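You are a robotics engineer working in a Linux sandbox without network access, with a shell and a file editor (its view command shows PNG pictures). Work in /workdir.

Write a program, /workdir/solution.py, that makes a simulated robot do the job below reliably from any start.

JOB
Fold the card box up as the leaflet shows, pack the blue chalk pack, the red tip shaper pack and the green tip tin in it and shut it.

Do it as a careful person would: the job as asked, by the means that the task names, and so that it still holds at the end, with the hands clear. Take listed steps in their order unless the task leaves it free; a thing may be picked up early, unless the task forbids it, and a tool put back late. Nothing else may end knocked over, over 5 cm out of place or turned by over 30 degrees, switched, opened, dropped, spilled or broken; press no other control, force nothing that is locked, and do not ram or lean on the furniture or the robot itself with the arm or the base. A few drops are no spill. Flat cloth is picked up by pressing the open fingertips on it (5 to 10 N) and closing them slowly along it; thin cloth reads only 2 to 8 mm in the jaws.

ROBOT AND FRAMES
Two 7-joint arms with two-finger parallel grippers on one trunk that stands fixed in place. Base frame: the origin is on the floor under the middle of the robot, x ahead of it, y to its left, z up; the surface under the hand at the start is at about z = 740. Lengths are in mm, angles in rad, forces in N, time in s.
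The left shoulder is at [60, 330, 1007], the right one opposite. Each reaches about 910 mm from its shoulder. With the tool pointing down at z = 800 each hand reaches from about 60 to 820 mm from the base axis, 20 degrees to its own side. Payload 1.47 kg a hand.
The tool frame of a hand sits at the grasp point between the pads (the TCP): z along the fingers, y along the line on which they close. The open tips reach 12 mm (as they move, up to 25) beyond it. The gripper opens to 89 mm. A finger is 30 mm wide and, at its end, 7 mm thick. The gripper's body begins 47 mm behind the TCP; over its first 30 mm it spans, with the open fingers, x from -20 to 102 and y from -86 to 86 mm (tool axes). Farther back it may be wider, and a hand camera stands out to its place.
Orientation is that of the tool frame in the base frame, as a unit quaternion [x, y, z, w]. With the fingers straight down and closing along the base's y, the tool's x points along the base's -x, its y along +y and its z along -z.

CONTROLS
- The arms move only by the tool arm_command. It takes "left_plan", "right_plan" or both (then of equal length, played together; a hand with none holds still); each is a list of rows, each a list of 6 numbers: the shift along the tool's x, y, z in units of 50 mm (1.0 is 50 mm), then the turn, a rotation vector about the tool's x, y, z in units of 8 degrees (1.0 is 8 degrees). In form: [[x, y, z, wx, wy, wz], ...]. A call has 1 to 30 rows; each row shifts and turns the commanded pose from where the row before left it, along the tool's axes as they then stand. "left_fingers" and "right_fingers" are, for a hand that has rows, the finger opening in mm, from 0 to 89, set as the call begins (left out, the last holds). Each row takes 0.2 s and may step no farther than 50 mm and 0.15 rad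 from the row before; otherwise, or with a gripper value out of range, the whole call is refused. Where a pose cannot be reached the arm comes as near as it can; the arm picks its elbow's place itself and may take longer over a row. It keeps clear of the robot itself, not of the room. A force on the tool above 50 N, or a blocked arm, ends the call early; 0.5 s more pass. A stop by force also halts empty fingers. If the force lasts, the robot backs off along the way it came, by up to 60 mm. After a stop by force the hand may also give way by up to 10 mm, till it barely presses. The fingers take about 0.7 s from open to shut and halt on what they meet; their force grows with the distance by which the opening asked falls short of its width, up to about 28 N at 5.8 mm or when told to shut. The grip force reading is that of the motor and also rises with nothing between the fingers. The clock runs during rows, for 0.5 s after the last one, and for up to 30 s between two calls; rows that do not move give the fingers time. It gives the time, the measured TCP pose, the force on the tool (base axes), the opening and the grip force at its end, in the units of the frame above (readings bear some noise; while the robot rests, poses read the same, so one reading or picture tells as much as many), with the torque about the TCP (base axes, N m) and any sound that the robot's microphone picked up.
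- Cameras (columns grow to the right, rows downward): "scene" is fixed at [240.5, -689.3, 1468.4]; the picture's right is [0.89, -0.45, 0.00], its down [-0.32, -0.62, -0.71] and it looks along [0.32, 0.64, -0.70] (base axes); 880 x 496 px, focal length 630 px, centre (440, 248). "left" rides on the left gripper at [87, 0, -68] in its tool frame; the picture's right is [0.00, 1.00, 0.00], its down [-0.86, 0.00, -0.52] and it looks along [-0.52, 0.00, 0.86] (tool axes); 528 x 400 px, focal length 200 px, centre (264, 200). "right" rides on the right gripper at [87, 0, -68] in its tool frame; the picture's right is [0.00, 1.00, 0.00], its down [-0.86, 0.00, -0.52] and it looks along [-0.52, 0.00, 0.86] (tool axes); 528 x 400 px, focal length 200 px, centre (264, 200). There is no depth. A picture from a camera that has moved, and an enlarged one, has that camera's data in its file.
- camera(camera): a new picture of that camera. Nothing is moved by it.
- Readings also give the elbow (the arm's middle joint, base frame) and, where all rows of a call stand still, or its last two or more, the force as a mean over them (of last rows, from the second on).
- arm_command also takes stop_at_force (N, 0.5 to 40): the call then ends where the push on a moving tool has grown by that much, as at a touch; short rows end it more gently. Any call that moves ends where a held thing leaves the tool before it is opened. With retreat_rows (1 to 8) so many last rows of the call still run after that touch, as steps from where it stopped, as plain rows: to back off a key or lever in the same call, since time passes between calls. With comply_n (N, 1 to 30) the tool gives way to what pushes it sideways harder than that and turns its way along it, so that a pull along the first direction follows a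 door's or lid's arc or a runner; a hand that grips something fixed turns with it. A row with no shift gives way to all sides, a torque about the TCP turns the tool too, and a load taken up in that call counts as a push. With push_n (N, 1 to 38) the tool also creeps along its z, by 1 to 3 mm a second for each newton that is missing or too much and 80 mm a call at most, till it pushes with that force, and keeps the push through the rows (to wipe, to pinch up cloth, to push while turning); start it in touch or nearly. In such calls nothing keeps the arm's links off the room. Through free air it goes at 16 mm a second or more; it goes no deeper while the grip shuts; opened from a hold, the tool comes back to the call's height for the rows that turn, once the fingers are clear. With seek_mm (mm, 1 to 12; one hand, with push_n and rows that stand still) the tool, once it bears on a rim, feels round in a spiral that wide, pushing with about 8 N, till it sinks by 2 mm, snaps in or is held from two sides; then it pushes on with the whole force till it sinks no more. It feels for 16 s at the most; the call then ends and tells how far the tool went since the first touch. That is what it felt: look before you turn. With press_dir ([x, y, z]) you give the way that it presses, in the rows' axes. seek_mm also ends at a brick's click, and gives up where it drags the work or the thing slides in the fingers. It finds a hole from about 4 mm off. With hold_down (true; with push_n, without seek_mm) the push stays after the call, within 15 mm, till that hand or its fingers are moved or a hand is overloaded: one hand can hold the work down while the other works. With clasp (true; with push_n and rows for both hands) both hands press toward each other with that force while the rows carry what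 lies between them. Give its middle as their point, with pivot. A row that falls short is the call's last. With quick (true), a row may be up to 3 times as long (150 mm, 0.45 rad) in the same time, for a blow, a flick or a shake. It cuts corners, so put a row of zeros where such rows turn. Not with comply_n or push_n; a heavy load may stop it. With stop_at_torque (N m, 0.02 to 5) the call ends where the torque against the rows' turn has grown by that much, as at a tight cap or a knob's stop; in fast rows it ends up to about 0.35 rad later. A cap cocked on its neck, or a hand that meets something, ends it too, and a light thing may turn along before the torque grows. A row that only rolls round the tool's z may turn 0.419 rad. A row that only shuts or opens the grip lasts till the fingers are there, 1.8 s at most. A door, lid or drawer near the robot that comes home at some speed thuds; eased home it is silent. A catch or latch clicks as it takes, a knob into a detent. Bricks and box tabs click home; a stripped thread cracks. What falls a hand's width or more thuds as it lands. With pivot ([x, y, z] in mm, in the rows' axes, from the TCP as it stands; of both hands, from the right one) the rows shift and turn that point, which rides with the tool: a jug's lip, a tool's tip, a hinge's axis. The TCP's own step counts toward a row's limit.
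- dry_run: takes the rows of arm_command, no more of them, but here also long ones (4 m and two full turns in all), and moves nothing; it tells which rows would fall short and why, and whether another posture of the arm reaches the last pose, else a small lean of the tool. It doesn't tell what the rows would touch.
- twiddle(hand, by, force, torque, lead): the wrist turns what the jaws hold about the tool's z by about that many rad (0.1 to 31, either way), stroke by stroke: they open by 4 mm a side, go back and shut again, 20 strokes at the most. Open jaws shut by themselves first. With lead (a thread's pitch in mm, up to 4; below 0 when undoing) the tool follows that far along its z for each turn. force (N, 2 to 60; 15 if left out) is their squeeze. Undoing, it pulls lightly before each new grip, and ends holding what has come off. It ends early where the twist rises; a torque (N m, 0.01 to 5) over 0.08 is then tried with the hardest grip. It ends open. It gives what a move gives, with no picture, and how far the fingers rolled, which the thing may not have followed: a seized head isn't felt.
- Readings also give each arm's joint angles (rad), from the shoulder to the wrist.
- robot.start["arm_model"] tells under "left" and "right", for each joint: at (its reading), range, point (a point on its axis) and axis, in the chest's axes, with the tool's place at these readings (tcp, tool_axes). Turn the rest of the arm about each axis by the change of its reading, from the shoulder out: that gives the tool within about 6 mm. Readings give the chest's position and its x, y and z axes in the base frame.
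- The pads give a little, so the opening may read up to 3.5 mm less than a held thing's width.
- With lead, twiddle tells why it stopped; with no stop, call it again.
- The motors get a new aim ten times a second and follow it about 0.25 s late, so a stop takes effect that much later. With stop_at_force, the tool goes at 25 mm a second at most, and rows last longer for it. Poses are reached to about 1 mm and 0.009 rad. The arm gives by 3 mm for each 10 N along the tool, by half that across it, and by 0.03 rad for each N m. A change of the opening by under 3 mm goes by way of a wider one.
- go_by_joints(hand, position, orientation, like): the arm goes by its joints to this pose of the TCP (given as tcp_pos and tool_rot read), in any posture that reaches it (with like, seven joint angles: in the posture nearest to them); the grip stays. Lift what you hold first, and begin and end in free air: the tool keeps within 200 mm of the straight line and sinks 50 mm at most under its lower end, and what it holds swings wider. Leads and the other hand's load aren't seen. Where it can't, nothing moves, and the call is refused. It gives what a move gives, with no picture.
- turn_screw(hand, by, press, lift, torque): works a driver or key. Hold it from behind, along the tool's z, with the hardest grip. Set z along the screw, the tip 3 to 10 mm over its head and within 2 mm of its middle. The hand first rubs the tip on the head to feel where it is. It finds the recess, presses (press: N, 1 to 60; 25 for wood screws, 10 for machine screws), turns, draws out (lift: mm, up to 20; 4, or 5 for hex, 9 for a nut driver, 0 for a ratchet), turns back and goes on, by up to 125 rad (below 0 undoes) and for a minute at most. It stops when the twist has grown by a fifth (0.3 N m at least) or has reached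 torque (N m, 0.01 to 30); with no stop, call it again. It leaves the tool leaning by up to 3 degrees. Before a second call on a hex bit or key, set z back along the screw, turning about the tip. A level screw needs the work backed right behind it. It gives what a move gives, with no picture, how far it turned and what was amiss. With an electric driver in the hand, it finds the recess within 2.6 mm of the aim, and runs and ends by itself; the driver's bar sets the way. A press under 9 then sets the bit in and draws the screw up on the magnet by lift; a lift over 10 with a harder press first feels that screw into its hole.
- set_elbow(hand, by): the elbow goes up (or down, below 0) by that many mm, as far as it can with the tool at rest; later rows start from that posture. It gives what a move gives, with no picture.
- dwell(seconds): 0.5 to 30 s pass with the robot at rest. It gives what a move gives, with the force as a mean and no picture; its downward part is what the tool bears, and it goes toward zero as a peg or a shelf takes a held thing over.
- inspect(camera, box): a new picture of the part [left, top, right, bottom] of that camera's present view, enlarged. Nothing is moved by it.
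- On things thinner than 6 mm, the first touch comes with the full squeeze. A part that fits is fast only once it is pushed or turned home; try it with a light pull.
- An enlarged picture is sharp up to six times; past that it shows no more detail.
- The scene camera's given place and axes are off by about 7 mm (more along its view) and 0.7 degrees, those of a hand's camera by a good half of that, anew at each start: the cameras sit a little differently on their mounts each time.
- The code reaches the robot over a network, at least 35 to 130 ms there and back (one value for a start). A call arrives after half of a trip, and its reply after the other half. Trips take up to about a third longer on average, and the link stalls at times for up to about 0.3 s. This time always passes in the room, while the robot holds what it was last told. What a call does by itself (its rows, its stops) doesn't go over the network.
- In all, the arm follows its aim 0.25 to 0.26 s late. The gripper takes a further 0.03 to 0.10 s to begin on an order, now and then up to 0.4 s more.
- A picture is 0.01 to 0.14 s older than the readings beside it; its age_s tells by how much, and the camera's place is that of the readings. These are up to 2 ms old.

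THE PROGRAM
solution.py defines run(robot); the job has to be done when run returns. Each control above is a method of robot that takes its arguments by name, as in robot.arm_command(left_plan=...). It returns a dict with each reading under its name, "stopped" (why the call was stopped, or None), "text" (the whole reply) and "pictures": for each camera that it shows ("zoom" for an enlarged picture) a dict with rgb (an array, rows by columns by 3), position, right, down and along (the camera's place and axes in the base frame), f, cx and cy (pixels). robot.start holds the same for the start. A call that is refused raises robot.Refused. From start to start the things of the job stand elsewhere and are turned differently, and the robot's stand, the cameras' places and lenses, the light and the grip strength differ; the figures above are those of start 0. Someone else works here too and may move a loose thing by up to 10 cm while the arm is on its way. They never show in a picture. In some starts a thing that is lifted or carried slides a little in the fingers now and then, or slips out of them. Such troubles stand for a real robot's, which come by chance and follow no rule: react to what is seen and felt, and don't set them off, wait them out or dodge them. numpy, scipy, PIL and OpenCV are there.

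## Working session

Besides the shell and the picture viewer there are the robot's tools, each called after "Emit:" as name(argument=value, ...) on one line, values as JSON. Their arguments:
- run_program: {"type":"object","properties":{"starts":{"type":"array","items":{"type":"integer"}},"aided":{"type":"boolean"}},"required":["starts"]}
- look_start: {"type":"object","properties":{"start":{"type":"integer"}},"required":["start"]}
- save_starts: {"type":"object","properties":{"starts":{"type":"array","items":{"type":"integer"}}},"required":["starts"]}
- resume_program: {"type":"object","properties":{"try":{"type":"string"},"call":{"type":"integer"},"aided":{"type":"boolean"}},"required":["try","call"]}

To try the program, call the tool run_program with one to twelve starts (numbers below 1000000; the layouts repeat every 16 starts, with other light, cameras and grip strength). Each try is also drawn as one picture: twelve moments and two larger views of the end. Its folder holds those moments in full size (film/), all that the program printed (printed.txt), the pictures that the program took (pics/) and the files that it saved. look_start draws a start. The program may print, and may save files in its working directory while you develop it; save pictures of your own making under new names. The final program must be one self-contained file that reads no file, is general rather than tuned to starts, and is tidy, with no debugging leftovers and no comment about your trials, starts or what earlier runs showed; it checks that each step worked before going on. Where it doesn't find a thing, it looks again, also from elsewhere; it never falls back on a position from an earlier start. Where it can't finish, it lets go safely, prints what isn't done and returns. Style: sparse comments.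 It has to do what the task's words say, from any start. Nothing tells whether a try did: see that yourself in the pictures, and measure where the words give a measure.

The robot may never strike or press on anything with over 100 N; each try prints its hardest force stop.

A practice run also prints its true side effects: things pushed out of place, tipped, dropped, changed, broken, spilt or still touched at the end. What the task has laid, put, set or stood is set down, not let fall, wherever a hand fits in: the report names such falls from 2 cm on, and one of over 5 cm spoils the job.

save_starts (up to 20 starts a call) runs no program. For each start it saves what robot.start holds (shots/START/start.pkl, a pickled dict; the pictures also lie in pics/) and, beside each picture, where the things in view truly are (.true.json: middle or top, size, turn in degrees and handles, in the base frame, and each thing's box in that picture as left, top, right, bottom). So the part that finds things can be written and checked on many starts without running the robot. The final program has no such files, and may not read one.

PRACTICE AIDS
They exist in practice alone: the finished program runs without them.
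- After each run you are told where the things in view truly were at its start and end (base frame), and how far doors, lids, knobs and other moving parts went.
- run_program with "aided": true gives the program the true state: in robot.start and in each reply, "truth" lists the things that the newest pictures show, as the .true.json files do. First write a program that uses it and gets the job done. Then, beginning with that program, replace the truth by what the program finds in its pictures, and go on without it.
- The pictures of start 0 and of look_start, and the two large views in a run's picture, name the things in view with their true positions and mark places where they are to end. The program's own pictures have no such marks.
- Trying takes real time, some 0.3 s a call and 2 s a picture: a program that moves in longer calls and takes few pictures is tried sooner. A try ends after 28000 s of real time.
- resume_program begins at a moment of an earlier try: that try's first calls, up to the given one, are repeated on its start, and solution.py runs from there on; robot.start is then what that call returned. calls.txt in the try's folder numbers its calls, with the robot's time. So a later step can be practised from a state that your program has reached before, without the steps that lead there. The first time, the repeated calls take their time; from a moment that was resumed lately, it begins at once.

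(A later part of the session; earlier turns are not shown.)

```bash
cd /workdir; cat runs/041_start0/log.txt | cut -c1-210 | head -230
```

```text
STEP 0 find the blank and the things
1 6s views_from<survey: R(142,492,216) F(-1,-0,0) w0 L(-55,493,214) F(1,-0,-0) w0 |
2 7s views_from<survey: |
5 14s views_from<survey: R(141,492,216) F(-0,0,-0) w0 L(-53,491,214) F(-0,0,-1) w0 |
6 16s views_from<survey: R(140,491,216) F(-0,-1,0) w0 L(-51,492,216) F(0,0,0) w0 |
7 18s views_from<survey: |
10 22s views_from<survey: R(143,502,215) F(-0,-0,1) w0 L(-56,502,214) F(-0,-0,-0) w0 |
11 23s views_from<survey: |
THING 13 red  n=8 (-62,686,72)  err(-1.5,0.5,-1)
THING 13 blue n=8 (-144,607,75)  err(-1.5,-2.0,2)
THING 13 gree n=8 none
14 34s views_from<search: R(131,439,229) F(0,-0,-0) w0 L(-130,438,230) F(0,0,-1) w0 | b(-1,1,-1)
15 36s views_from<search: | b(-1,1,-1)
THING 17 gree n=2 (305,417,0)  err(-2.0,4.0,0)
SURVEY edge 348.55717100813786 [0.1, 1.1, 0.8]
STEP 1 lay the blank out
18 38s rise<pick: R(131,439,229) F(0,-1,-1) w0 L(-130,438,230) F(-0,-0,0) w0 | b(-1,1,-1)
19 40s pick<park: R(320,401,221) F(0,-0,0) w0 L(-61,688,203) F(0,1,0) w64 | b(-1,1,-1)
20 41s pick<park: R(320,400,220) F(0,0,0) w0 L(-62,686,198) F(0,-0,1) w64 | b(-1,1,-1)
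21 42s pick<park: L(-61,686,100) F(-0,-0,1) w64 | b(-1,1,-1)
THING 22 red  n=1 (-60,685,74)  err(0.5,-1.0,1)
23 44s pick<park: L(-60,686,72) F(-1,0,1) w64 | b(-1,1,-1)
24 47s pick<park: L(-61,684,28) F(-0,0,0) w64 | b(-1,1,-1)
25 48s grip<pick: L(-60,685,28) F(0,1,1) w34 | b(-1,1,-1)
26 51s carry<park: L(-207,708,58) F(0,1,0) w34 | b(-1,1,-1)
27 53s carry<park: L(-209,708,59) F(-1,-0,-1) w34 | b(-1,1,-1)
28 54s carry<park: L(-209,708,59) F(-0,-0,-0) w34 | b(-1,1,-1)
29 57s lower<carry: L(-208,708,28) F(0,-1,0) w34 STOP row 10 (left hand): the force on the tool changed by as much as  | b(-1,1,-1)
30 59s grip<release: L(-208,706,28) F(1,-0,-0) w42 | b(-1,1,-1)
31 60s rise<release: L(-206,706,90) F(-0,0,-1) w42 | b(-1,1,-1)
32 61s rise<park: L(-208,706,110) F(0,0,-1) w42 | b(-1,1,-1)
THING 33 red  n=1 (-208,708,75)  err(0.0,-2.0,1)
34 63s rise<park: L(-207,705,200) F(-1,0,-1) w42 | b(-1,1,-1)
35 64s rise<pick: R(320,400,220) F(-1,-0,-0) w0 L(-207,706,200) F(1,-0,-0) w42 | b(-1,1,-1)
36 66s pick<park: R(320,400,220) F(-0,0,-1) w0 L(-147,608,200) F(-1,-1,0) w58 | b(-1,1,-1)
37 67s pick<park: R(321,400,220) F(0,-2,-0) w0 L(-144,607,200) F(-0,-0,0) w58 | b(-1,1,-1)
38 68s pick<park: L(-142,610,98) F(0,0,1) w58 | b(-1,1,-1)
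39 69s pick<park: L(-144,606,98) F(1,1,0) w58 | b(-1,1,-1)
THING 40 blue n=1 (-143,608,74)  err(0.0,-1.0,1)
41 70s pick<park: L(-143,606,75) F(0,-0,1) w58 | b(-1,1,-1)
42 72s pick<park: L(-145,608,28) F(-0,-0,0) w58 | b(-1,1,-1)
43 74s grip<pick: L(-145,608,28) F(1,-0,-0) w28 | b(-1,1,-1)
44 76s carry<park: L(-233,613,59) F(1,-1,-1) w28 | b(-1,1,-1)
45 78s carry<park: L(-232,611,61) F(-0,1,0) w28 | b(-1,1,-1)
46 79s carry<park: L(-232,612,60) F(-1,0,0) w28 | b(-1,1,-1)
47 82s lower<carry: L(-232,613,29) F(-0,0,0) w28 STOP row 10 (left hand): the force on the tool changed by as much as  | b(-1,1,-1)
48 83s grip<release: L(-231,613,29) F(0,1,-1) w37 | b(-1,1,-1)
49 84s rise<release: L(-232,611,89) F(-1,-0,0) w37 | b(-1,1,-1)
50 85s rise<park: L(-232,612,111) F(-1,-2,0) w37 | b(-1,1,-1)
THING 51 blue n=1 (-232,612,74)  err(0.0,-2.5,0)
52 86s rise<park: L(-233,614,199) F(0,-0,-0) w37 | b(-1,1,-1)
53 89s home<look: R(190,56,209) F(0,0,0) w0 L(-188,53,210) F(-0,0,0) w0 | b(-1,1,-1)
54 90s home<look: R(190,54,210) F(1,0,-0) w0 L(-190,56,210) F(0,-0,-0) w0 | b(-1,1,-1)
55 92s ease<home: R(191,54,211) F(0,-1,-0) w0 | b(-1,1,-1)
56 93s look<look: | b(-1,1,-1)
LOOK 58 0.97 (89,522,127) err(0.8,0.5,0.8) 0.4s
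59 96s drag<lay_out: R(93,660,137) F(-1,0,1) w0 L(-119,492,138) F(-0,0,0) w0 | b(0,0,0)
60 97s drag<lay_out: R(97,660,138) F(0,0,-0) w0 L(-119,493,138) F(1,1,-0) w0 | b(0,0,0)
61 99s drag<lay_out: R(95,660,32) F(-1,0,-1) w0 L(-120,493,29) F(1,0,0) w0 | b(0,0,0)
62 101s drag<lay_out: R(95,662,27) F(1,-6,13) w0 L(-119,494,27) F(-1,-4,13) w0 | b(2,-1,0)
63 104s drag<lay_out: R(153,616,28) F(1,1,1) w0 L(-110,555,27) F(-0,-0,1) w0 STOP row 8 (left hand): the force on the tool passed its limit at 50  | b(-18,4,-18)
64 106s rise<drag: R(152,616,107) F(0,-0,0) w0 L(-110,555,110) F(-1,-0,-1) w0 | b(-18,4,-18)
65 108s home<look: R(190,55,212) F(0,-0,1) w0 L(-190,56,211) F(-0,0,0) w0 | b(-18,4,-18)
66 109s look<look: | b(-18,4,-18)
LOOK 68 0.99 (96,505,109) err(1.1,0.8,0.8) 0.6s
69 112s drag<lay_out: R(147,634,138) F(1,0,0) w0 L(-110,540,138) F(0,0,0) w0 | b(0,0,0)
70 114s drag<lay_out: R(144,634,31) F(0,-1,-0) w0 L(-112,542,31) F(1,0,0) w0 | b(0,0,0)
71 117s drag<lay_out: R(144,636,27) F(2,-5,13) w0 L(-112,543,27) F(-3,-6,14) w0 | b(2,-1,0)
72 121s drag<lay_out: R(178,396,27) F(2,5,14) w0 L(30,625,27) F(-6,2,13) w0 | b(-72,35,-55)
73 123s rise<drag: R(177,389,101) F(0,0,-0) w0 L(34,622,100) F(-0,-0,0) w0 | b(-75,35,-55)
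74 125s home<look: R(189,55,211) F(-0,-1,-0) w0 L(-189,52,210) F(0,0,-0) w0 | b(-75,35,-55)
75 126s home<look: R(191,56,210) F(-0,-1,0) w0 L(-191,55,210) F(-0,0,1) w0 | b(-75,35,-55)
76 127s look<look: | b(-75,35,-55)
LOOK 78 0.83 (86,422,53) err(0.9,0.2,0.4) 0.8s
79 130s drag<lay_out: R(82,559,137) F(0,0,1) w0 L(-123,453,137) F(-0,0,2) w0 | b(0,0,0)
80 132s drag<lay_out: R(80,559,32) F(-0,0,-0) w0 L(-122,453,30) F(0,1,0) w0 | b(0,0,0)
81 134s drag<lay_out: R(80,560,27) F(2,-6,15) w0 L(-121,454,27) F(-2,-4,14) w0 | b(1,1,0)
82 138s drag<lay_out: R(106,481,27) F(0,7,13) w0 L(-95,582,27) F(-3,-5,13) w0 | b(-58,22,-37)
83 139s rise<drag: R(107,474,98) F(1,0,-0) w0 L(-93,581,103) F(0,1,0) w0 | b(-58,21,-37)
84 142s home<look: R(191,54,212) F(0,0,0) w0 L(-191,54,210) F(0,1,-1) w0 | b(-58,21,-37)
85 142s home<look: R(189,56,210) F(-0,1,0) w0 L(-190,55,211) F(1,0,1) w0 | b(-58,21,-37)
86 144s look<look: | b(-58,21,-37)
LOOK 88 0.86 (34,387,16) err(0.6,-0.7,0.2) 0.9s
89 147s drag<lay_out: R(114,502,137) F(0,-0,1) w0 L(-96,443,137) F(0,-0,0) w0 | b(0,0,0)
90 148s drag<lay_out: R(114,501,137) F(-0,-0,-0) w0 L(-93,441,137) F(-0,0,0) w0 | b(0,0,0)
91 150s drag<lay_out: R(112,500,29) F(-0,-0,-0) w0 L(-95,441,30) F(0,1,0) w0 | b(0,0,0)
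92 152s drag<lay_out: R(112,500,27) F(2,-5,14) w0 L(-94,441,27) F(-3,-7,15) w0 | b(0,0,0)
93 154s drag<lay_out: R(106,481,27) F(2,5,14) w0 L(-106,484,27) F(2,-5,13) w0 | b(-22,10,-13)
94 156s rise<drag: R(106,475,100) F(0,-0,0) w0 L(-110,484,104) F(-0,-0,-1) w0 | b(-24,8,-13)
95 158s home<look: R(190,54,210) F(-1,-1,0) w0 L(-190,57,210) F(-0,0,-0) w0 | b(-24,8,-13)
96 159s look<look: | b(-24,8,-13)
LOOK 98 0.82 (8,388,3) err(0.1,-0.6,0.4) 0.6s
STEP 2 raise the sides
99 162s hold<raise_sides: L(-23,46,101) F(0,-1,-0) w0 | b(0,0,0)
100 163s hold<raise_sides: L(-24,47,38) F(-0,1,-0) w0 | b(0,0,0)
101 164s hold<raise_sides: L(-26,46,31) F(0,1,-0) w0 STOP row 4 (left hand): the force on the tool changed by as much as w | b(0,0,0)
102 167s hold<raise_sides: L(-25,48,30) F(-7,-9,32) w0 | b(1,2,-1)
103 169s scoop<raise_sides: R(113,-70,99) F(0,-1,-1) w80 | b(2,3,-1)
104 171s scoop<raise_sides: R(104,-69,18) F(-1,-0,-1) w80 | b(2,3,-1)
105 175s scoop<raise_sides: R(48,-68,60) F(4,-2,1) w81 | RS=115 b(1,4,-1)
106 177s scoop<raise_sides: R(100,-71,108) F(1,-0,1) w80 | RS=57 b(2,4,-1)
107 179s crease<raise_sides: R(137,-15,89) F(-0,0,1) w0 | b(2,4,-1)
108 183s crease<raise_sides: R(76,-14,49) F(4,-0,2) w0 | RS=134 b(2,4,-1)
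109 189s crease<raise_sides: R(67,-13,36) F(6,-8,22) w0 | RS=161 RFE=-79 RBE=-79 b(2,5,-1)
110 196s crease<raise_sides: R(67,-13,36) F(7,-6,23) w0 | b(2,5,-1)
111 197s crease<raise_sides: R(78,-15,46) F(2,0,1) w0 | RS=135 RFE=-45 RBE=-45 b(2,5,-1)
112 201s crease<raise_sides: R(115,-14,89) F(1,-0,-0) w0 | RS=84 b(2,5,-1)
113 203s home<raise_sides: R(190,55,209) F(0,0,0) w0 | b(2,6,-1)
114 205s unhold<raise_sides: L(-25,46,42) F(0,-1,0) w0 | b(1,3,-1)
115 206s rise<unhold: L(-25,47,102) F(-0,-0,-0) w0 | b(1,3,-1)
116 208s home<look: R(191,56,210) F(0,0,-0) w0 L(-192,55,210) F(0,0,0) w0 | b(1,3,-1)
117 209s look<look: | b(1,3,-1)
LOOK 119 0.83 (9,392,3) err(0.5,-0.2,0.8) RS=86/84 RFE=-46/-45 RBE=-46/-45 2.9s
120 214s hold<raise_sides: R(24,46,103) F(0,1,1) w0 | b(0,0,0)
121 215s hold<raise_sides: R(25,46,37) F(-0,0,0) w0 | b(0,0,0)
122 217s hold<raise_sides: R(25,46,31) F(-1,-0,1) w0 STOP row 4 (right hand): the force on the tool changed by as much as  | b(0,0,0)
123 219s hold<raise_sides: R(24,48,30) F(6,-10,30) w0 | b(-1,1,0)
124 221s scoop<raise_sides: L(-112,-61,99) F(-0,0,0) w80 | b(-1,2,0)
125 223s scoop<raise_sides: L(-104,-62,20) F(-0,-0,1) w80 | b(-2,2,0)
126 227s scoop<raise_sides: L(-48,-61,60) F(-4,0,1) w81 | LS=117 b(-1,3,1)
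127 230s scoop<raise_sides: L(-100,-61,107) F(0,-0,-0) w80 | LS=58 b(-2,3,1)
128 231s crease<raise_sides: L(-139,-14,91) F(1,0,-0) w0 | b(-2,4,1)
129 235s crease<raise_sides: L(-74,-15,48) F(-6,-3,5) w0 | LS=137 LFE=-4 LBE=-4 b(-2,4,1)
130 242s crease<raise_sides: L(-66,-14,36) F(-7,-5,20) w0 | LS=161 LFE=-79 LBE=-79 b(-1,5,1)
131 248s crease<raise_sides: L(-66,-14,36) F(-6,-5,20) w0 | b(-1,6,1)
132 250s crease<raise_sides: L(-78,-16,46) F(-2,-1,1) w0 | LS=134 LFE=-45 LBE=-45 b(-1,6,1)
133 253s crease<raise_sides: L(-116,-14,90) F(0,-0,0) w0 | LS=82 b(-1,6,1)
134 255s home<raise_sides: L(-190,55,209) F(0,0,-0) w0 | b(-1,6,1)
135 257s unhold<raise_sides: R(24,47,42) F(0,-1,-1) w0 | b(0,2,1)
136 258s rise<unhold: R(26,49,100) F(0,1,-0) w0 | b(0,2,1)
137 260s home<look: R(190,53,209) F(-0,0,0) w0 L(-190,55,211) F(0,-1,1) w0 | b(0,2,1)
138 261s look<look: | b(0,2,1)
LOOK 140 0.82 (9,395,4) err(0.2,0.5,0.8) LS=85/82 LFE=-58/-45 LBE=-50/-45 3.0s
STEP 3 fold the front ears in
141 267s hold<fold_front_ears: L(-24,49,101) F(0,0,-0) w0 | b(0,0,0)
142 267s hold<fold_front_ears: L(-25,45,101) F(0,-1,0) w0 | b(0,0,0)
143 268s hold<fold_front_ears: L(-26,47,34) F(0,-0,-1) w0 | b(0,0,0)
144 269s hold<fold_front_ears: L(-24,46,38) F(-1,1,-0) w0 | b(0,0,0)
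145 271s hold<fold_front_ears: L(-23,45,31) F(-0,1,1) w0 STOP row 5 (left hand): the force on the tool changed by as much as w | b(0,0,0)
146 273s hold<fold_front_ears: L(-23,46,30) F(-8,-10,31) w0 | b(1,1,0)
147 276s sweep<fold_front_ears: R(123,-55,89) F(0,-1,0) w0 | b(1,2,0)
148 277s sweep<fold_front_ears: R(122,-59,32) F(-0,0,-1) w0 | b(2,2,0)
149 284s sweep<fold_front_ears: R(58,-42,35) F(-0,-1,1) w0 | RS=88 RFE=146 b(2,4,0)
150 290s sweep<fold_front_ears: | RFE=144 b(3,4,0)
151 293s sweep<fold_front_ears: R(63,-93,89) F(-0,-0,-0) w0 | RFE=84 b(3,5,0)
152 295s nudge<fold_front_ears: R(122,-16,50) F(-0,-0,-1) w0 | b(3,5,0)
153 296s nudge<fold_front_ears: R(103,-15,49) F(10,-0,4) w0 | RS=92 b(3,5,0)
154 298s nudge<fold_front_ears: R(114,-15,93) F(-1,0,0) w0 | b(3,5,0)
155 300s home<fold_front_ears: R(191,56,210) F(-1,-0,1) w0 | b(3,5,0)
156 302s unhold<fold_front_ears: L(-25,45,44) F(-1,1,0) w0 | b(0,2,0)
157 302s rise<unhold: L(-26,44,99) F(-1,-0,-0) w0 | b(0,2,0)
158 305s home<look: R(191,55,210) F(1,-1,1) w0 L(-190,56,210) F(0,0,-0) w0 | b(0,2,0)
159 306s look<look: | b(0,2,0)
LOOK 161 0.87 (10,397,4) err(0.9,1.0,0.6) RS=94/92 RFE=82/84 2.0s
162 311s hold<fold_front_ears: R(26,46,101) F(-0,-1,-1) w0 | b(0,0,0)
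163 312s hold<fold_front_ears: R(23,47,36) F(-1,1,-0) w0 | b(0,0,0)
164 313s hold<fold_front_ears: R(24,47,31) F(-0,0,1) w0 STOP row 4 (right hand): the force on the tool changed by as much as  | b(0,0,0)
165 316s hold<fold_front_ears: R(23,48,30) F(5,-9,29) w0 | b(-1,2,0)
166 319s sweep<fold_front_ears: L(-122,-58,89) F(1,1,0) w0 | b(-1,2,0)
167 320s sweep<fold_front_ears: L(-123,-58,31) F(-1,0,1) w0 | b(-1,3,0)
168 326s sweep<fold_front_ears: L(-57,-41,35) F(1,0,1) w0 | LS=88 LFE=148 b(-2,3,0)
169 333s sweep<fold_front_ears: | LFE=146 b(-2,4,0)
170 336s sweep<fold_front_ears: L(-65,-93,89) F(1,0,-0) w0 | LFE=86 b(-2,4,0)
171 337s nudge<fold_front_ears: L(-119,-14,52) F(-0,-0,0) w0 | b(-2,4,0)
172 338s nudge<fold_front_ears: L(-102,-16,47) F(-4,1,1) w0 | LS=92 b(-2,4,0)
173 340s nudge<fold_front_ears: L(-115,-16,94) F(-0,0,-1) w0 | b(-2,4,0)
174 342s home<fold_front_ears: L(-190,55,210) F(0,0,0) w0 | b(-2,4,0)
175 343s unhold<fold_front_ears: R(24,46,44) F(0,1,0) w0 | b(-1,2,0)
176 344s rise<unhold: R(23,48,100) F(-0,-0,-1) w0 | b(-1,2,0)
177 347s home<look: R(192,53,208) F(-0,-0,-1) w0 L(-191,54,211) F(-0,-0,0) w0 | b(-1,2,0)
178 348s home<look: R(190,55,211) F(0,0,-0) w0 L(-189,55,209) F(0,-0,-0) w0 | b(-1,2,0)
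179 349s look<look: | b(-1,2,0)
LOOK 181 0.81 (8,399,4) err(0.4,0.7,0.7) LS=95/92 LFE=86/86 2.3s
STEP 4 raise the front wall
182 354s hold<slide: L(-24,48,102) F(-0,1,1) w0 | b(0,0,0)
183 355s hold<slide: L(-24,46,38) F(1,-0,1) w0 | b(0,0,0)
184 356s hold<slide: L(-25,46,31) F(1,-0,0) w0 STOP row 5 (left hand): the force on the tool changed by as much as w | b(0,1,0)
185 359s hold<slide: L(-24,47,30) F(-4,-6,18) w0 | b(1,2,0)
186 361s slide<place: L(-18,125,30) F(-0,-6,14) w0 | b(5,66,-2)
187 362s slide<place: L(-22,120,38) F(1,0,-0) w0 | b(3,65,-2)
188 363s rise<slide: L(-20,119,100) F(0,-1,1) w0 | b(3,65,-2)
189 365s home<look: R(190,55,209) F(1,0,-0) w0 L(-194,56,211) F(1,0,-0) w0 | b(3,65,-2)
190 366s home<look: R(190,55,210) F(-0,-0,0) w0 L(-190,55,210) F(0,0,-0) w0 | b(3,65,-2)
191 367s look<look: | b(3,65,-2)
LOOK 193 0.77 (8,464,1) err(0.5,0.7,0.3) 0.7s
194 370s hold<raise_front: L(-23,50,100) F(-1,1,-0) w0 | b(0,0,0)
195 371s hold<raise_front: L(-26,45,100) F(-1,0,-1) w0 | b(0,0,0)
196 372s hold<raise_front: L(-25,46,38) F(1,2,1) w0 | b(0,0,0)
197 374s hold<raise_front: L(-25,47,31) F(0,1,0) w0 STOP row 5 (left hand): the force on the tool changed by as much as w | b(1,-0,0)
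198 376s hold<raise_front: L(-24,49,30) F(-8,-10,32) w0 | b(2,3,0)
199 380s scoop<raise_front: R(0,-138,100) F(0,-0,-0) w80 | b(3,4,0)
200 382s scoop<raise_front: R(-1,-130,18) F(-0,-0,-0) w80 | b(3,4,0)
201 388s scoop<raise_front: R(0,-43,111) F(-0,-2,1) w80 | LS=90 RS=89 LFE=89 RFE=89 FW=78 WT=7 IW=6 b(4,6,0)
202 392s scoop<raise_front: | b(4,6,0)
203 396s scoop<raise_front: R(1,-132,123) F(0,0,1) w80 | LFE=86 RFE=85 FW=42 WT=1 IW=1 b(4,6,0)
204 399s home<raise_front: R(188,56,212) F(0,-1,0) w0 | b(4,6,0)
205 400s home<raise_front: R(190,55,210) F(0,-0,-1) w0 | b(4,6,0)
206 401s unhold<raise_front: L(-25,48,41) F(-0,1,-0) w0 | b(2,3,0)
207 402s rise<unhold: L(-25,47,100) F(1,0,-1) w0 | b(2,3,0)
208 405s home<look: R(190,54,210) F(0,-0,-0) w0 L(-189,55,212) F(-0,0,0) w0 | b(2,3,0)
209 406s look<look: | b(2,3,0)
LOOK 211 0.84 (11,466,2) err(1.0,-0.0,0.6) FW=42/41 1.1s
STEP 5 lock the front wall
212 411s hold<lock_front: L(-26,47,100) F(-1,-1,-0) w0 | b(0,0,0)
213 412s hold<lock_front: L(-25,47,38) F(-1,1,1) w0 | b(0,0,0)
214 413s hold<lock_front: L(-24,47,31) F(0,1,0) w0 STOP row 4 (left hand): the force on the tool changed by as much as w | b(1,-0,0)
215 415s hold<lock_front: L(-23,50,30) F(-7,-10,32) w0 | FW=40 b(3,3,0)
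216 420s roll<lock_front: R(-1,-181,96) F(-0,0,-0) w45 | b(3,4,0)
217 424s roll<lock_front: R(0,-107,86) F(1,-1,-2) w45 | LFE=89 RFE=89 FW=82 WT=4 IW=3 b(4,5,0)
218 427s roll<lock_front: R(0,-63,65) F(-0,-1,3) w45 | FW=91 WT=54 IW=13 b(4,5,0)
219 428s roll<lock_front: R(0,-65,58) F(-1,1,4) w36 | FW=85 WT=80 IW=11 b(4,5,0)
220 429s roll<lock_front: R(0,-62,52) F(-0,0,4) w36 | FW=86 WT=97 b(4,5,0)
221 430s roll<lock_front: R(0,-56,45) F(-1,1,4) w36 | IW=27 b(4,5,0)
222 431s roll<lock_front: R(1,-51,42) F(-1,1,4) w36 | IW=36 b(4,5,0)
223 432s roll<lock_front: R(1,-53,40) F(0,7,3) w21 | FW=88 IW=60 b(4,5,0)
224 434s grip<roll: R(1,-53,40) F(-0,7,2) w21 | IW=63 b(4,5,0)
225 435s roll<lock_front: R(1,-53,40) F(-2,10,-3) w21 | WT=95 b(4,5,0)
226 435s roll<lock_front: R(1,-54,42) F(-1,10,-3) w19 | WT=87 IW=76 b(4,5,0,t1)
227 437s roll<lock_front: R(1,-58,42) F(-1,5,-5) w9 | WT=70 IW=110 b(4,5,0)
228 438s roll<lock_front: R(1,-58,44) F(-1,8,-9) w10 | b(4,5,0,t1)
229 438s roll<lock_front: R(1,-57,46) F(-2,9,-11) w10 | BW=2 b(4,5,0,t2)
230 440s roll<lock_front: R(1,-59,42) F(0,6,-2) w9 | b(4,5,0)
231 442s grip<roll: R(1,-59,42) F(-0,-0,-0) w24 | WT=75 IW=104 BW=1 b(4,5,0)
232 444s roll<lock_front: R(0,-77,98) F(1,-0,-0) w24 | b(4,5,0)
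233 445s snap<lock_front: R(0,-73,93) F(0,1,0) w0 | b(4,5,0)
234 446s snap<lock_front: R(-0,-67,76) F(1,-1,-1) w0 | b(4,5,0)
235 447s snap<lock_front: R(-0,-68,69) F(0,-1,4) w0 | WT=79 IW=100 b(4,5,0)
236 448s snap<lock_front: R(-0,-67,69) F(2,-2,9) w0 [heard: click, click] | FW=91 b(4,5,0)
237 448s snap<lock_front: R(-0,-67,69) F(6,-6,19) w0 | b(4,5,0)
238 449s snap<lock_front: R(-0,-67,68) F(8,-7,27) w0 | b(4,6,0)
```

```bash
cd /workdir; grep -n "STEP" runs/041_start6/log.txt runs/041_start12/log.txt runs/041_start1/log.txt; sed -n '/STEP 5/,$p' runs/041_start12/log.txt | cut -c1-190 | head -70
```

```text
runs/041_start6/log.txt:1:STEP 0 find the blank and the things
runs/041_start6/log.txt:14:STEP 1 lay the blank out
runs/041_start6/log.txt:162:STEP 2 raise the sides
runs/041_start6/log.txt:208:STEP 3 fold the front ears in
runs/041_start6/log.txt:251:STEP 4 raise the front wall
runs/041_start6/log.txt:295:STEP 5 lock the front wall
runs/041_start12/log.txt:1:STEP 0 find the blank and the things
runs/041_start12/log.txt:13:STEP 1 lay the blank out
runs/041_start12/log.txt:46:STEP 2 raise the sides
runs/041_start12/log.txt:95:STEP 3 fold the front ears in
runs/041_start12/log.txt:135:STEP 4 raise the front wall
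runs/041_start12/log.txt:164:STEP 5 lock the front wall
runs/041_start1/log.txt:1:STEP 0 find the blank and the things
runs/041_start1/log.txt:13:STEP 1 lay the blank out
runs/041_start1/log.txt:84:STEP 2 raise the sides
STEP 5 lock the front wall
169 343s hold<slide: L(-25,42,100) F(-0,1,0) w0 | b(0,0,0)
170 344s hold<slide: L(-26,47,101) F(-1,-1,0) w0 | b(0,0,0)
171 345s hold<slide: L(-26,46,38) F(0,-1,-0) w0 | b(0,0,0)
172 346s hold<slide: L(-25,47,31) F(0,-0,1) w0 STOP row 5 (left hand): the force on the tool changed by as much as w | b(0,0,0)
173 349s hold<slide: L(-25,47,30) F(-3,-2,16) w0 | b(0,0,0)
174 351s slide<place: L(-25,147,30) F(0,-6,13) w0 | FW=39 b(1,84,-2)
175 352s slide<place: L(-28,142,38) F(-1,0,-0) w0 | b(-0,83,-2)
176 353s rise<slide: L(-27,141,100) F(-1,0,-1) w0 | b(-0,83,-2)
177 356s home<look: R(190,54,210) F(-0,-0,0) w0 L(-189,57,208) F(0,-0,1) w0 | b(-0,83,-2)
178 356s home<look: R(191,56,210) F(0,-0,1) w0 L(-190,54,211) F(0,-0,0) w0 | b(-0,83,-2)
179 358s look<look: | b(-0,83,-2)
LOOK 181 0.83 (2,447,-3) err(-0.4,-0.6,0.2) 0.9s
182 361s hold<slide: L(-24,47,103) F(1,0,0) w0 | b(0,0,0)
183 362s hold<slide: L(-26,47,101) F(0,-0,0) w0 | b(0,0,0)
184 363s hold<slide: L(-26,44,40) F(0,1,1) w0 | b(0,0,0)
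185 364s hold<slide: L(-24,47,35) F(-1,-0,0) w0 | b(0,0,0)
186 365s hold<slide: L(-25,47,31) F(-0,-1,1) w0 STOP row 4 (left hand): the force on the tool changed by as much as w | b(-0,1,0)
187 367s hold<slide: L(-25,47,30) F(-1,-5,16) w0 | b(-0,1,0)
188 368s slide<place: L(-24,65,30) F(-0,-6,15) w0 | b(1,17,-1)
189 370s slide<place: L(-27,59,39) F(0,-0,-1) w0 | b(-1,16,0)
190 371s rise<slide: L(-28,57,100) F(0,0,-1) w0 | b(-1,16,0)
191 374s home<look: R(191,55,211) F(-0,0,-0) w0 L(-191,59,212) F(-1,0,0) w0 | b(-1,16,0)
192 374s home<look: R(190,55,210) F(1,0,1) w0 L(-190,54,209) F(0,-1,-1) w0 | b(-1,16,0)
193 376s look<look: | b(-1,16,0)
LOOK 195 0.92 (3,464,-3) err(1.0,0.1,-0.0) 0.5s
196 378s hold<lock_front: L(-23,47,99) F(-0,0,0) w0 | b(0,0,0)
197 379s hold<lock_front: L(-25,46,100) F(1,0,-1) w0 | b(0,0,0)
198 380s hold<lock_front: L(-26,48,40) F(-0,0,0) w0 | b(0,0,0)
199 381s hold<lock_front: L(-26,46,37) F(-1,0,-0) w0 | b(0,0,0)
200 382s hold<lock_front: L(-24,47,31) F(0,0,1) w0 STOP row 4 (left hand): the force on the tool changed by as much as w | b(1,0,0)
201 385s hold<lock_front: L(-22,49,30) F(-6,-11,31) w0 | b(2,3,-1)
202 389s roll<lock_front: R(1,-182,95) F(1,-0,0) w44 | b(3,4,-1)
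203 393s roll<lock_front: R(-1,-107,89) F(2,-1,2) w47 | FW=63 WT=3 b(3,5,-1)
204 396s roll<lock_front: R(-1,-63,64) F(0,-3,1) w46 | LFE=89 RFE=89 FW=78 WT=1 b(4,5,-1)
205 397s roll<lock_front: R(-2,-66,58) F(-1,-3,1) w36 | FW=76 b(4,5,-1)
206 398s roll<lock_front: R(-2,-64,50) F(1,-4,1) w36 | FW=72 b(4,5,-1)
207 399s roll<lock_front: R(-2,-58,48) F(4,-3,9) w36 | FW=75 WT=4 IW=3 b(4,5,0)
208 400s roll<lock_front: R(-2,-51,46) F(1,-2,12) w36 | FW=81 WT=7 IW=6 b(4,6,-1)
209 402s roll<lock_front: R(-2,-57,45) F(5,-4,18) w18 | FW=85 WT=3 IW=2 b(4,6,-1)
210 403s grip<roll: R(-2,-60,44) F(9,-9,20) w4 | LFE=97 RFE=97 FW=91 WT=-2 IW=-10 b(4,6,-1)
211 404s roll<lock_front: R(-2,-60,44) F(2,-6,13) w4 | b(4,6,-1)
212 405s roll<lock_front: R(-2,-60,44) F(2,-5,5) w4 | b(4,6,-1)
213 406s roll<lock_front: R(-2,-60,44) F(-2,-2,-2) w4 | b(4,6,-1)
214 407s roll<lock_front: R(-1,-60,47) F(-2,-0,-3) w4 | LFE=90 RFE=90 b(4,6,0,t1)
215 408s roll<lock_front: R(-1,-59,51) F(-4,-1,-3) w4 | FW=88 BW=3 b(5,7,0,t3)
216 409s roll<lock_front: R(-1,-60,44) F(2,-1,6) w4 | FW=90 BW=0 b(5,7,0)
217 411s grip<roll: R(-1,-60,44) F(-0,-2,1) w24 | FW=78 WT=2 IW=2 b(5,7,0)
218 413s roll<lock_front: R(-2,-75,96) F(1,-0,1) w24 | FW=74 b(5,7,0)
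219 414s snap<lock_front: R(-1,-74,94) F(-2,-2,-0) w4 | FW=86 WT=-4 IW=-6 b(5,7,0)
220 416s snap<lock_front: R(-1,-69,91) F(1,-2,-0) w4 STOP row 1 (right hand): the force on the tool passed its limit at 50 | LS=90 b(4,10,0)
221 417s snap<lock_front: R(-3,-66,87) F(1,-2,-0) w4 STOP row 1 (right hand): the force on the tool passed its limit at 50 | FW=80 WT=-2 IW=-3 b(4,19,0)
222 418s snap<lock_front: R(-3,-65,84) F(1,-1,1) w4 STOP row 1 (right hand): the force on the tool passed its limit at 50 | b(4,20,0)
223 419s snap<lock_front: R(-5,-64,78) F(0,-1,1) w3 STOP row 1 (right hand): the force on the tool passed its limit at 50 | b(4,20,0)
224 420s snap<lock_front: R(-5,-67,74) F(1,-9,27) w3 | FW=74 WT=1 IW=0 b(4,20,0)
225 421s snap<lock_front: R(2,-71,102) F(-2,3,-4) w3 | LS=92 RS=92 FW=52 WT=4 IW=5 BW=11 LID=2 b(12,22,0,t13)
226 424s home<lock_front: R(188,53,211) F(-5,1,-6) w4 | RFE=88 FW=23 WT=8 IW=11 BW=13 LID=27 FL=7 b(123,71,91,t47)
227 425s home<lock_front: R(189,55,210) F(-6,2,-7) w4 | b(123,73,92,t46)
228 428s ease<home: R(187,54,208) F(-4,-1,-6) w3 | FW=27 LID=25 b(123,67,95,t46)
229 429s unhold<lock_front: L(-21,55,62) F(-0,-0,0) w0 | FW=46 WT=2 IW=2 LID=14 FL=2 b(131,72,93,t40)
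230 430s rise<unhold: L(-21,55,99) F(-0,-0,-0) w0 | b(131,72,93,t40)
231 432s home<look: R(190,54,210) F(0,0,-0) w3 L(-190,57,208) F(0,-0,-0) w0 | b(131,71,93,t39)
232 433s home<look: R(190,56,210) F(0,-0,-0) w3 L(-190,55,211) F(-0,-0,-1) w0 | b(131,72,93,t39)
233 434s look<look: | b(131,72,93,t39)
LOOK 235 0.09 (130,452,57) err(-7.5,-78.5,-33.1) FW=97/47 WT=84/2 IW=95/2 BW=0/14 LID=-0/14 6.2s
236 444s hold<lock_front: L(-26,45,102) F(0,1,0) w0 | b(0,0,0,t39)
237 446s hold<lock_front: L(-26,44,39) F(-1,-1,5) w0 | LBE=-52 FW=35 WT=-1 IW=0 BW=30 LID=26 b(-1,-18,0,t56)
238 446s hold<lock_front: L(-25,47,38) F(0,-1,5) w0 | RBE=-49 b(0,-19,0,t56)
239 448s hold<lock_front: L(-24,48,37) F(-1,1,3) w0 STOP row 3 (left hand): the force on the tool changed by as much as w | BW=32 LID=24 b(0,-19,0,t57)
240 450s hold<lock_front: L(-24,44,31) F(-10,5,32) w0 | LBE=-62 FW=29 BW=40 LID=20 b(-1,-21,-1,t60)
```

```bash
cd /workdir; sed -n '/STEP 5/,$p' runs/041_start6/log.txt | cut -c1-170 | head -36; sed -n '/STEP 1/,/STEP 2/p' runs/041_start6/log.txt | cut -c1-150 | grep -E "THING|lower|grip<pick|LOOK" | head -50
```

```text
STEP 5 lock the front wall
302 530s hold<slide: L(-26,44,101) F(0,0,-1) w0 | b(0,0,0)
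303 531s hold<slide: L(-25,48,100) F(0,1,-0) w0 | b(0,0,0)
304 532s hold<slide: L(-26,48,36) F(1,-0,-0) w0 | b(0,0,0)
305 534s hold<slide: L(-25,47,31) F(-0,-1,1) w0 STOP row 4 (left hand): the force on the tool changed by as much as w | b(0,0,0)
306 536s hold<slide: L(-24,49,30) F(-2,-3,14) w0 | b(1,2,0)
307 537s slide<place: L(-23,10,30) F(-1,6,13) w0 | FW=38 b(5,-30,1)
308 538s slide<place: L(-23,7,33) F(1,-0,-1) w0 | b(4,-34,1)
309 540s rise<slide: L(-25,8,102) F(0,-1,-0) w0 | b(4,-34,1)
310 542s home<look: R(189,55,210) F(0,-1,-0) w0 L(-189,57,210) F(-0,0,0) w0 | b(4,-34,1)
311 543s look<look: | b(4,-34,1)
LOOK 313 0.95 (4,491,-1) err(0.6,-0.1,0.4) 0.6s
314 546s hold<lock_front: L(-24,48,98) F(0,1,1) w0 | b(0,0,0)
315 547s hold<lock_front: L(-26,47,102) F(1,1,1) w0 | b(0,0,0)
316 548s hold<lock_front: L(-24,47,36) F(-0,-0,-0) w0 | b(0,0,0)
317 550s hold<lock_front: L(-24,45,31) F(-1,-1,1) w0 STOP row 4 (left hand): the force on the tool changed by as much as w | b(0,0,0)
318 552s hold<lock_front: L(-23,48,30) F(-6,-10,31) w0 | b(1,3,0)
319 556s roll<lock_front: R(-1,-181,94) F(1,-1,0) w45 | b(2,4,0)
320 560s roll<lock_front: R(1,-108,90) F(-0,0,-1) w45 | FW=48 b(2,4,0)
321 563s roll<lock_front: R(1,-66,65) F(-0,-3,0) w46 | LFE=87 RFE=88 FW=74 b(2,5,0)
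322 564s roll<lock_front: R(1,-68,60) F(-1,-3,1) w36 | b(2,5,0)
323 565s roll<lock_front: R(1,-65,51) F(0,-4,1) w36 | FW=69 b(2,5,0)
324 566s roll<lock_front: R(1,-59,48) F(1,-4,6) w36 | FW=71 WT=4 IW=3 b(2,6,0)
325 567s roll<lock_front: R(1,-53,46) F(3,-4,11) w36 | FW=78 WT=5 IW=5 b(2,6,0)
326 568s roll<lock_front: R(0,-58,45) F(5,-5,17) w18 | LFE=89 FW=85 WT=-1 IW=-2 b(2,6,0)
327 570s grip<roll: R(-0,-60,44) F(5,-9,19) w4 | LFE=91 RFE=92 FW=91 WT=-2 IW=-12 b(2,7,0)
328 571s roll<lock_front: R(-0,-60,44) F(3,-3,9) w4 | b(2,7,0)
329 572s roll<lock_front: R(-0,-60,44) F(-4,-1,4) w4 | b(2,7,0)
330 573s roll<lock_front: R(-0,-60,44) F(-3,1,-3) w4 | RFE=90 b(2,7,0)
331 574s roll<lock_front: R(0,-60,48) F(-2,2,-4) w4 | LFE=89 FW=89 BW=2 b(3,7,0,t2)
332 574s roll<lock_front: R(0,-60,50) F(-2,1,-4) w4 | b(3,7,0,t2)
333 576s roll<lock_front: R(1,-60,44) F(-0,3,1) w4 | b(3,7,0)
334 578s grip<roll: R(0,-62,45) F(-0,-2,4) w24 | FW=80 WT=4 IW=3 b(3,7,0)
335 580s roll<lock_front: R(1,-77,98) F(0,-0,0) w24 | LFE=87 RFE=88 FW=73 b(3,7,0)
336 582s snap<lock_front: R(1,-72,97) F(4,-3,7) w3 | LFE=90 FW=89 WT=-6 IW=-8 b(3,7,0)
337 583s snap<lock_front: R(0,-70,94) F(0,-2,0) w3 STOP row 1 (right hand): the force on the tool passed its limit at 50 | LS=85 FW=80 WT=-1 IW=-3 BW=0 b(3,17,0)
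THING 19 red  n=1 (-90,776,145)  err(-2.0,-1.5,1)
22 45s grip<pick: L(-91,769,26) F(-0,1,-0) w72 | b(-0,-0,-0)
26 56s lower<carry: L(-209,559,26) F(-0,0,0) w72 STOP row 10 (left hand): the force on the tool changed by as much as  | b(-0,-0,-0)
THING 30 red  n=1 (-204,566,146)  err(-1.0,-1.5,1)
THING 36 red  n=1 (-194,560,147)  err(8.5,-7.5,2)
39 73s grip<pick: L(-192,560,27) F(0,-1,-0) w34 | b(-0,-0,-0)
43 80s lower<carry: L(-203,561,27) F(-1,1,1) w34 STOP row 10 (left hand): the force on the tool changed by as much as  | b(-0,-0,-0)
THING 47 red  n=1 (-216,567,148)  err(-1.0,-2.0,1)
THING 54 red  n=1 (-216,567,148)  err(-0.5,-2.0,1)
57 97s grip<pick: L(-215,568,28) F(-0,-1,0) w34 | b(-0,-0,-0)
61 104s lower<carry: L(-216,568,28) F(-0,-1,0) w34 STOP row 10 (left hand): the force on the tool changed by as much as  | b(-0,-0,-0)
THING 65 red  n=1 (-216,566,149)  err(-0.5,-1.5,1)
THING 71 red  n=1 (-216,566,149)  err(-0.5,-1.5,1)
74 120s grip<pick: L(-215,566,27) F(-0,-0,1) w34 | b(-0,-0,-0)
78 126s lower<carry: L(-216,565,27) F(0,-1,0) w34 STOP row 10 (left hand): the force on the tool changed by as much as  | b(-0,-0,-0)
THING 82 red  n=1 (-218,565,149)  err(0.0,-2.0,0)
THING 89 red  n=1 (-219,566,150)  err(-1.0,-1.0,1)
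92 144s grip<pick: L(-218,569,29) F(0,1,-1) w34 | b(-0,-0,-0)
96 151s lower<carry: L(-220,564,29) F(-1,-0,-0) w34 STOP row 10 (left hand): the force on the tool changed by as much as  | b(-0,-0,-0)
THING 100 red  n=1 (-216,560,151)  err(2.5,-2.5,1)
THING 107 red  n=1 (-220,562,150)  err(-0.5,-1.5,0)
111 168s grip<pick: L(-217,564,27) F(-1,0,0) w34 | b(-0,-0,-0)
115 176s lower<carry: L(-220,561,27) F(1,-0,0) w34 STOP row 10 (left hand): the force on the tool changed by as much as  | b(-0,-0,-0)
THING 119 red  n=1 (-221,560,150)  err(0.0,-2.0,0)
THING 124 red  n=1 (-222,560,150)  err(-1.0,-1.5,0)
127 191s grip<pick: L(-222,561,30) F(0,-0,1) w34 | b(-0,-0,-0)
131 198s lower<carry: L(-225,561,30) F(1,0,0) w34 STOP row 10 (left hand): the force on the tool changed by as much as  | b(-0,-0,-0)
THING 135 red  n=1 (-224,559,150)  err(0.0,-2.0,0)
LOOK 142 0.93 (58,566,-13) err(0.1,0.1,0.0) 0.5s
LOOK 153 0.96 (-1,452,-1) err(1.2,0.2,0.6) 0.9s
LOOK 164 0.99 (-1,442,-0) err(0.6,-0.1,0.6) 0.7s
```

```bash
cd /workdir; ls runs/041_start0 | head -60 | tr '\n' ' '; sed -n 58,66p runs/041_start0/calls.txt | cut -c1-900; sed -n '/STEP 1/,/STEP 2/p' runs/041_start12/log.txt | cut -c1-170 | tail -14;  sed -n '/STEP 2/,$p' runs/041_start1/log.txt | cut -c1-170 | head -40
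```

```text
calls.txt ck_00_0.pkl ck_01_17.pkl ck_01_58.pkl ck_01_68.pkl ck_01_78.pkl ck_01_88.pkl ck_01_98.pkl ck_02_119.pkl ck_02_140.pkl ck_02_98.pkl ck_03_140.pkl ck_03_161.pkl ck_03_181.pkl ck_04_181.pkl ck_04_193.pkl ck_04_211.pkl ck_05_211.pkl ck_05_248.pkl ck_06_248.pkl ck_06_264.pkl ck_06_281.pkl ck_07_281.pkl ck_07_302.pkl ck_08_302.pkl ck_08_325.pkl ck_08_354.pkl ck_09_354.pkl ck_09_374.pkl ck_09_394.pkl ck_09_408.pkl ck_09_430.pkl ck_10_430.pkl ck_10_448.pkl film film.png log.txt look_0058.pkl look_0068.pkl look_0078.pkl look_0088.pkl look_0098.pkl look_0119.pkl look_0140.pkl look_0161.pkl look_0181.pkl look_0193.pkl look_0211.pkl look_0248.pkl look_0264.pkl look_0281.pkl look_0302.pkl look_0325.pkl look_0354.pkl look_0374.pkl look_0394.pkl look_0408.pkl look_0430.pkl look_0448.pkl pics 58 93.2 s camera
59 96.0 s arm_command
60 96.8 s arm_command
61 98.8 s arm_command
62 101.4 s arm_command
63 103.6 s arm_command
64 105.5 s arm_command
65 107.9 s arm_command
66 109.0 s dwell
33 60s home<look: R(190,54,209) F(0,-1,0) w0 L(-190,55,211) F(-0,-0,0) w0 | b(-1,-0,-0)
34 62s ease<home: R(191,54,209) F(0,-0,-1) w0 | b(-1,-0,-0)
35 63s look<look: | b(-1,-0,-0)
LOOK 37 0.89 (-29,390,-5) err(1.0,0.2,0.1) 0.4s
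38 66s drag<lay_out: R(84,467,136) F(-0,1,-1) w0 L(-130,488,138) F(-0,0,0) w0 | b(0,0,0)
39 67s drag<lay_out: R(86,466,138) F(1,-0,-0) w0 L(-130,485,137) F(-1,1,0) w0 | b(0,0,0)
40 68s drag<lay_out: R(85,465,32) F(-1,0,0) w0 L(-130,485,31) F(1,1,0) w0 | b(0,0,0)
41 71s drag<lay_out: R(85,465,27) F(3,-3,12) w0 L(-131,485,27) F(-3,-2,12) w0 | b(-0,1,0)
42 73s drag<lay_out: R(107,380,27) F(2,6,15) w0 L(-105,380,27) F(-2,5,14) w0 | b(35,-87,4)
43 75s rise<drag: R(109,373,100) F(-1,-0,1) w0 L(-107,374,102) F(0,-0,0) w0 | b(35,-89,4)
44 77s home<look: R(191,55,211) F(1,0,-0) w0 L(-188,56,210) F(1,-0,-0) w0 | b(35,-89,4)
45 78s look<look: | b(35,-89,4)
LOOK 47 0.96 (-2,298,-1) err(1.4,-0.1,0.3) 0.7s
STEP 2 raise the sides
STEP 2 raise the sides
89 153s hold<raise_sides: L(-27,47,100) F(0,1,0) w0 | b(0,0,0)
90 154s hold<raise_sides: L(-25,47,102) F(0,0,1) w0 | b(0,0,0)
91 155s hold<raise_sides: L(-26,45,36) F(-1,0,-0) w0 | b(0,0,0)
92 156s hold<raise_sides: L(-24,46,31) F(0,0,1) w0 STOP row 4 (left hand): the force on the tool changed by as much as w | b(1,1,0)
93 158s hold<raise_sides: L(-22,48,30) F(-7,-10,32) w0 | b(2,3,0)
94 160s scoop<raise_sides: R(113,-66,100) F(0,-1,0) w80 | b(3,3,0)
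95 162s scoop<raise_sides: R(103,-65,19) F(0,-1,0) w80 | b(3,4,0)
96 166s scoop<raise_sides: R(50,-67,60) F(5,0,1) w81 | RS=115 b(3,4,0)
97 168s scoop<raise_sides: R(99,-65,107) F(0,0,-1) w80 | RS=57 b(3,4,0)
98 170s crease<raise_sides: R(136,-14,89) F(0,-1,0) w0 | b(3,4,0)
99 174s crease<raise_sides: R(77,-14,48) F(4,-1,3) w0 | RS=135 b(3,5,0)
100 180s crease<raise_sides: R(67,-13,36) F(7,-5,22) w0 | RS=161 RFE=-79 RBE=-79 b(3,5,0)
101 187s crease<raise_sides: R(67,-13,36) F(5,-4,21) w0 | b(2,6,0)
102 188s crease<raise_sides: R(80,-16,43) F(0,0,2) w0 | RS=138 RFE=-45 RBE=-45 b(2,6,0)
103 191s crease<raise_sides: R(114,-14,91) F(-0,0,-0) w0 | RS=84 b(3,6,0)
104 194s home<raise_sides: R(190,55,209) F(0,0,-1) w0 | b(3,6,0)
105 196s unhold<raise_sides: L(-23,46,42) F(0,0,-0) w0 | b(1,3,0)
106 197s rise<unhold: L(-24,46,101) F(1,0,1) w0 | b(1,3,0)
107 200s home<look: R(190,54,211) F(0,1,0) w0 L(-190,56,211) F(-0,-0,-1) w0 | b(1,3,0)
108 201s look<look: | b(1,3,0)
LOOK 110 0.90 (-7,450,-3) err(-0.3,-0.4,0.1) RS=87/84 RFE=-46/-45 RBE=-46/-45 2.9s
111 206s hold<raise_sides: R(25,46,100) F(-1,-1,0) w0 | b(0,0,0)
112 207s hold<raise_sides: R(26,47,38) F(0,0,1) w0 | b(0,0,0)
113 208s hold<raise_sides: R(25,48,31) F(-0,-0,1) w0 STOP row 5 (right hand): the force on the tool changed by as much as  | b(0,0,0)
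114 211s hold<raise_sides: R(24,49,30) F(8,-10,32) w0 | b(-1,2,0)
115 213s scoop<raise_sides: L(-113,-83,101) F(-0,0,0) w80 | b(-1,2,0)
116 215s scoop<raise_sides: L(-103,-82,18) F(-0,0,0) w80 | b(-2,3,0)
117 219s scoop<raise_sides: L(-48,-83,62) F(-0,0,1) w80 | LS=31 LFE=83 b(-2,4,0)
118 221s scoop<raise_sides: L(-101,-83,106) F(-0,-1,-0) w80 | LS=20 LFE=42 b(-2,4,0)
119 222s crease<raise_sides: L(-137,-14,90) F(1,1,-0) w0 | b(-2,4,0)
120 226s crease<raise_sides: L(-74,-16,46) F(-0,-1,-1) w0 | b(-2,4,0)
121 233s crease<raise_sides: L(-65,-14,26) F(-7,-8,22) w0 | b(-2,5,0)
122 240s crease<raise_sides: L(-65,-13,26) F(-7,-6,22) w0 | b(-2,5,0)
123 241s crease<raise_sides: L(-74,-16,37) F(-1,0,0) w0 | b(-2,5,0)
124 244s crease<raise_sides: L(-115,-14,88) F(-0,1,0) w0 | b(-2,6,0)
125 246s home<raise_sides: L(-191,56,210) F(-0,-0,-0) w0 | b(-2,6,1)
126 248s unhold<raise_sides: R(25,48,40) F(0,1,0) w0 | b(-0,2,0)
127 249s rise<unhold: R(25,48,98) F(1,0,-0) w0 | b(-0,2,0)
128 252s home<look: R(189,55,212) F(0,0,-0) w0 L(-191,55,210) F(0,-1,-0) w0 | b(-0,2,0)
```

```bash
cd /workdir; ls runs/041_start12/film runs/041_start0/film; cat dev/mont.py; python3 - <<'E'
import pickle
s=pickle.load(open('shots/12/start.pkl','rb'))
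print(s.keys()); print(s['arm_model']['left'] if 'arm_model' in s else '')
E
```

```text
runs/041_start0/film:
00_0s.png
01_47s.png
02_72s.png
03_108s.png
04_156s.png
05_201s.png
06_284s.png
07_354s.png
08_496s.png
09_683s.png
10_762s.png
11_877s.png

runs/041_start12/film:
00_0s.png
01_33s.png
02_55s.png
03_87s.png
04_113s.png
05_142s.png
06_183s.png
07_230s.png
08_288s.png
09_379s.png
10_472s.png
11_577s.png
import sys
from PIL import Image
out=sys.argv[1]; n=int(sys.argv[2]); W=int(sys.argv[3])
ims=[Image.open(f).convert('RGB') for f in sys.argv[4:]]
ims=[im.resize((W,im.height*W//im.width),Image.LANCZOS) for im in ims]
H=max(im.height for im in ims)
M=Image.new('RGB',(W*n,H*((len(ims)+n-1)//n)))
for i,im in enumerate(ims): M.paste(im,((i%n)*W,(i//n)*H))
M.save(out)
dict_keys(['stopped', 'text', 'time_s', 'left_tcp_pos', 'left_tool_rot', 'left_ft_force', 'left_wrist_torque', 'left_grip_width', 'left_grasp_force', 'left_joint angles', 'left_elbow', 'right_tcp_pos', 'right_tool_rot', 'right_ft_force', 'right_wrist_torque', 'right_grip_width', 'right_grasp_force', 'right_joint angles', 'right_elbow', 'chest position', 'chest axes', 'pictures', 'arm_model'])
{'at': [0.64787, -0.38607, -0.26407, 2.08497, -0.09948, 1.43117, -2.72568], 'range': [[-3.05433, 3.05433], [-2.02458, 2.05949], [-3.05433, 3.05433], [-0.05236, 3.15905], [-3.05433, 3.05433], [-1.65806, 3.10669], [-3.05433, 3.05433]], 'point': [[60.0, 330.0, 0.0], [60.0, 330.0, 0.0], [-28.0, 396.6, 271.4], [17.7, 379.2, 290.5], [340.9, 244.7, 319.2], [340.9, 244.7, 319.2], [410.4, 214.0, 222.2]], 'axis': [[0.0, 0.0, -1.0], [0.6035, 0.7973, 0.0], [0.3002, -0.2273, -0.9264], [0.3897, 0.9157, -0.0983], [-0.9057, 0.4004, 0.1391], [0.4044, 0.9146, 0.0], [0.0, 0.0, 1.0]], 'slides': [False, False, False, False, False, False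, False], 'tcp': [410.4, 214.0, 72.4], 'tool_axes': [[-1.0, 0.0003, 0.0], [0.0003, 1.0, 0.0], [0.0, 0.0, -1.0]]}
```

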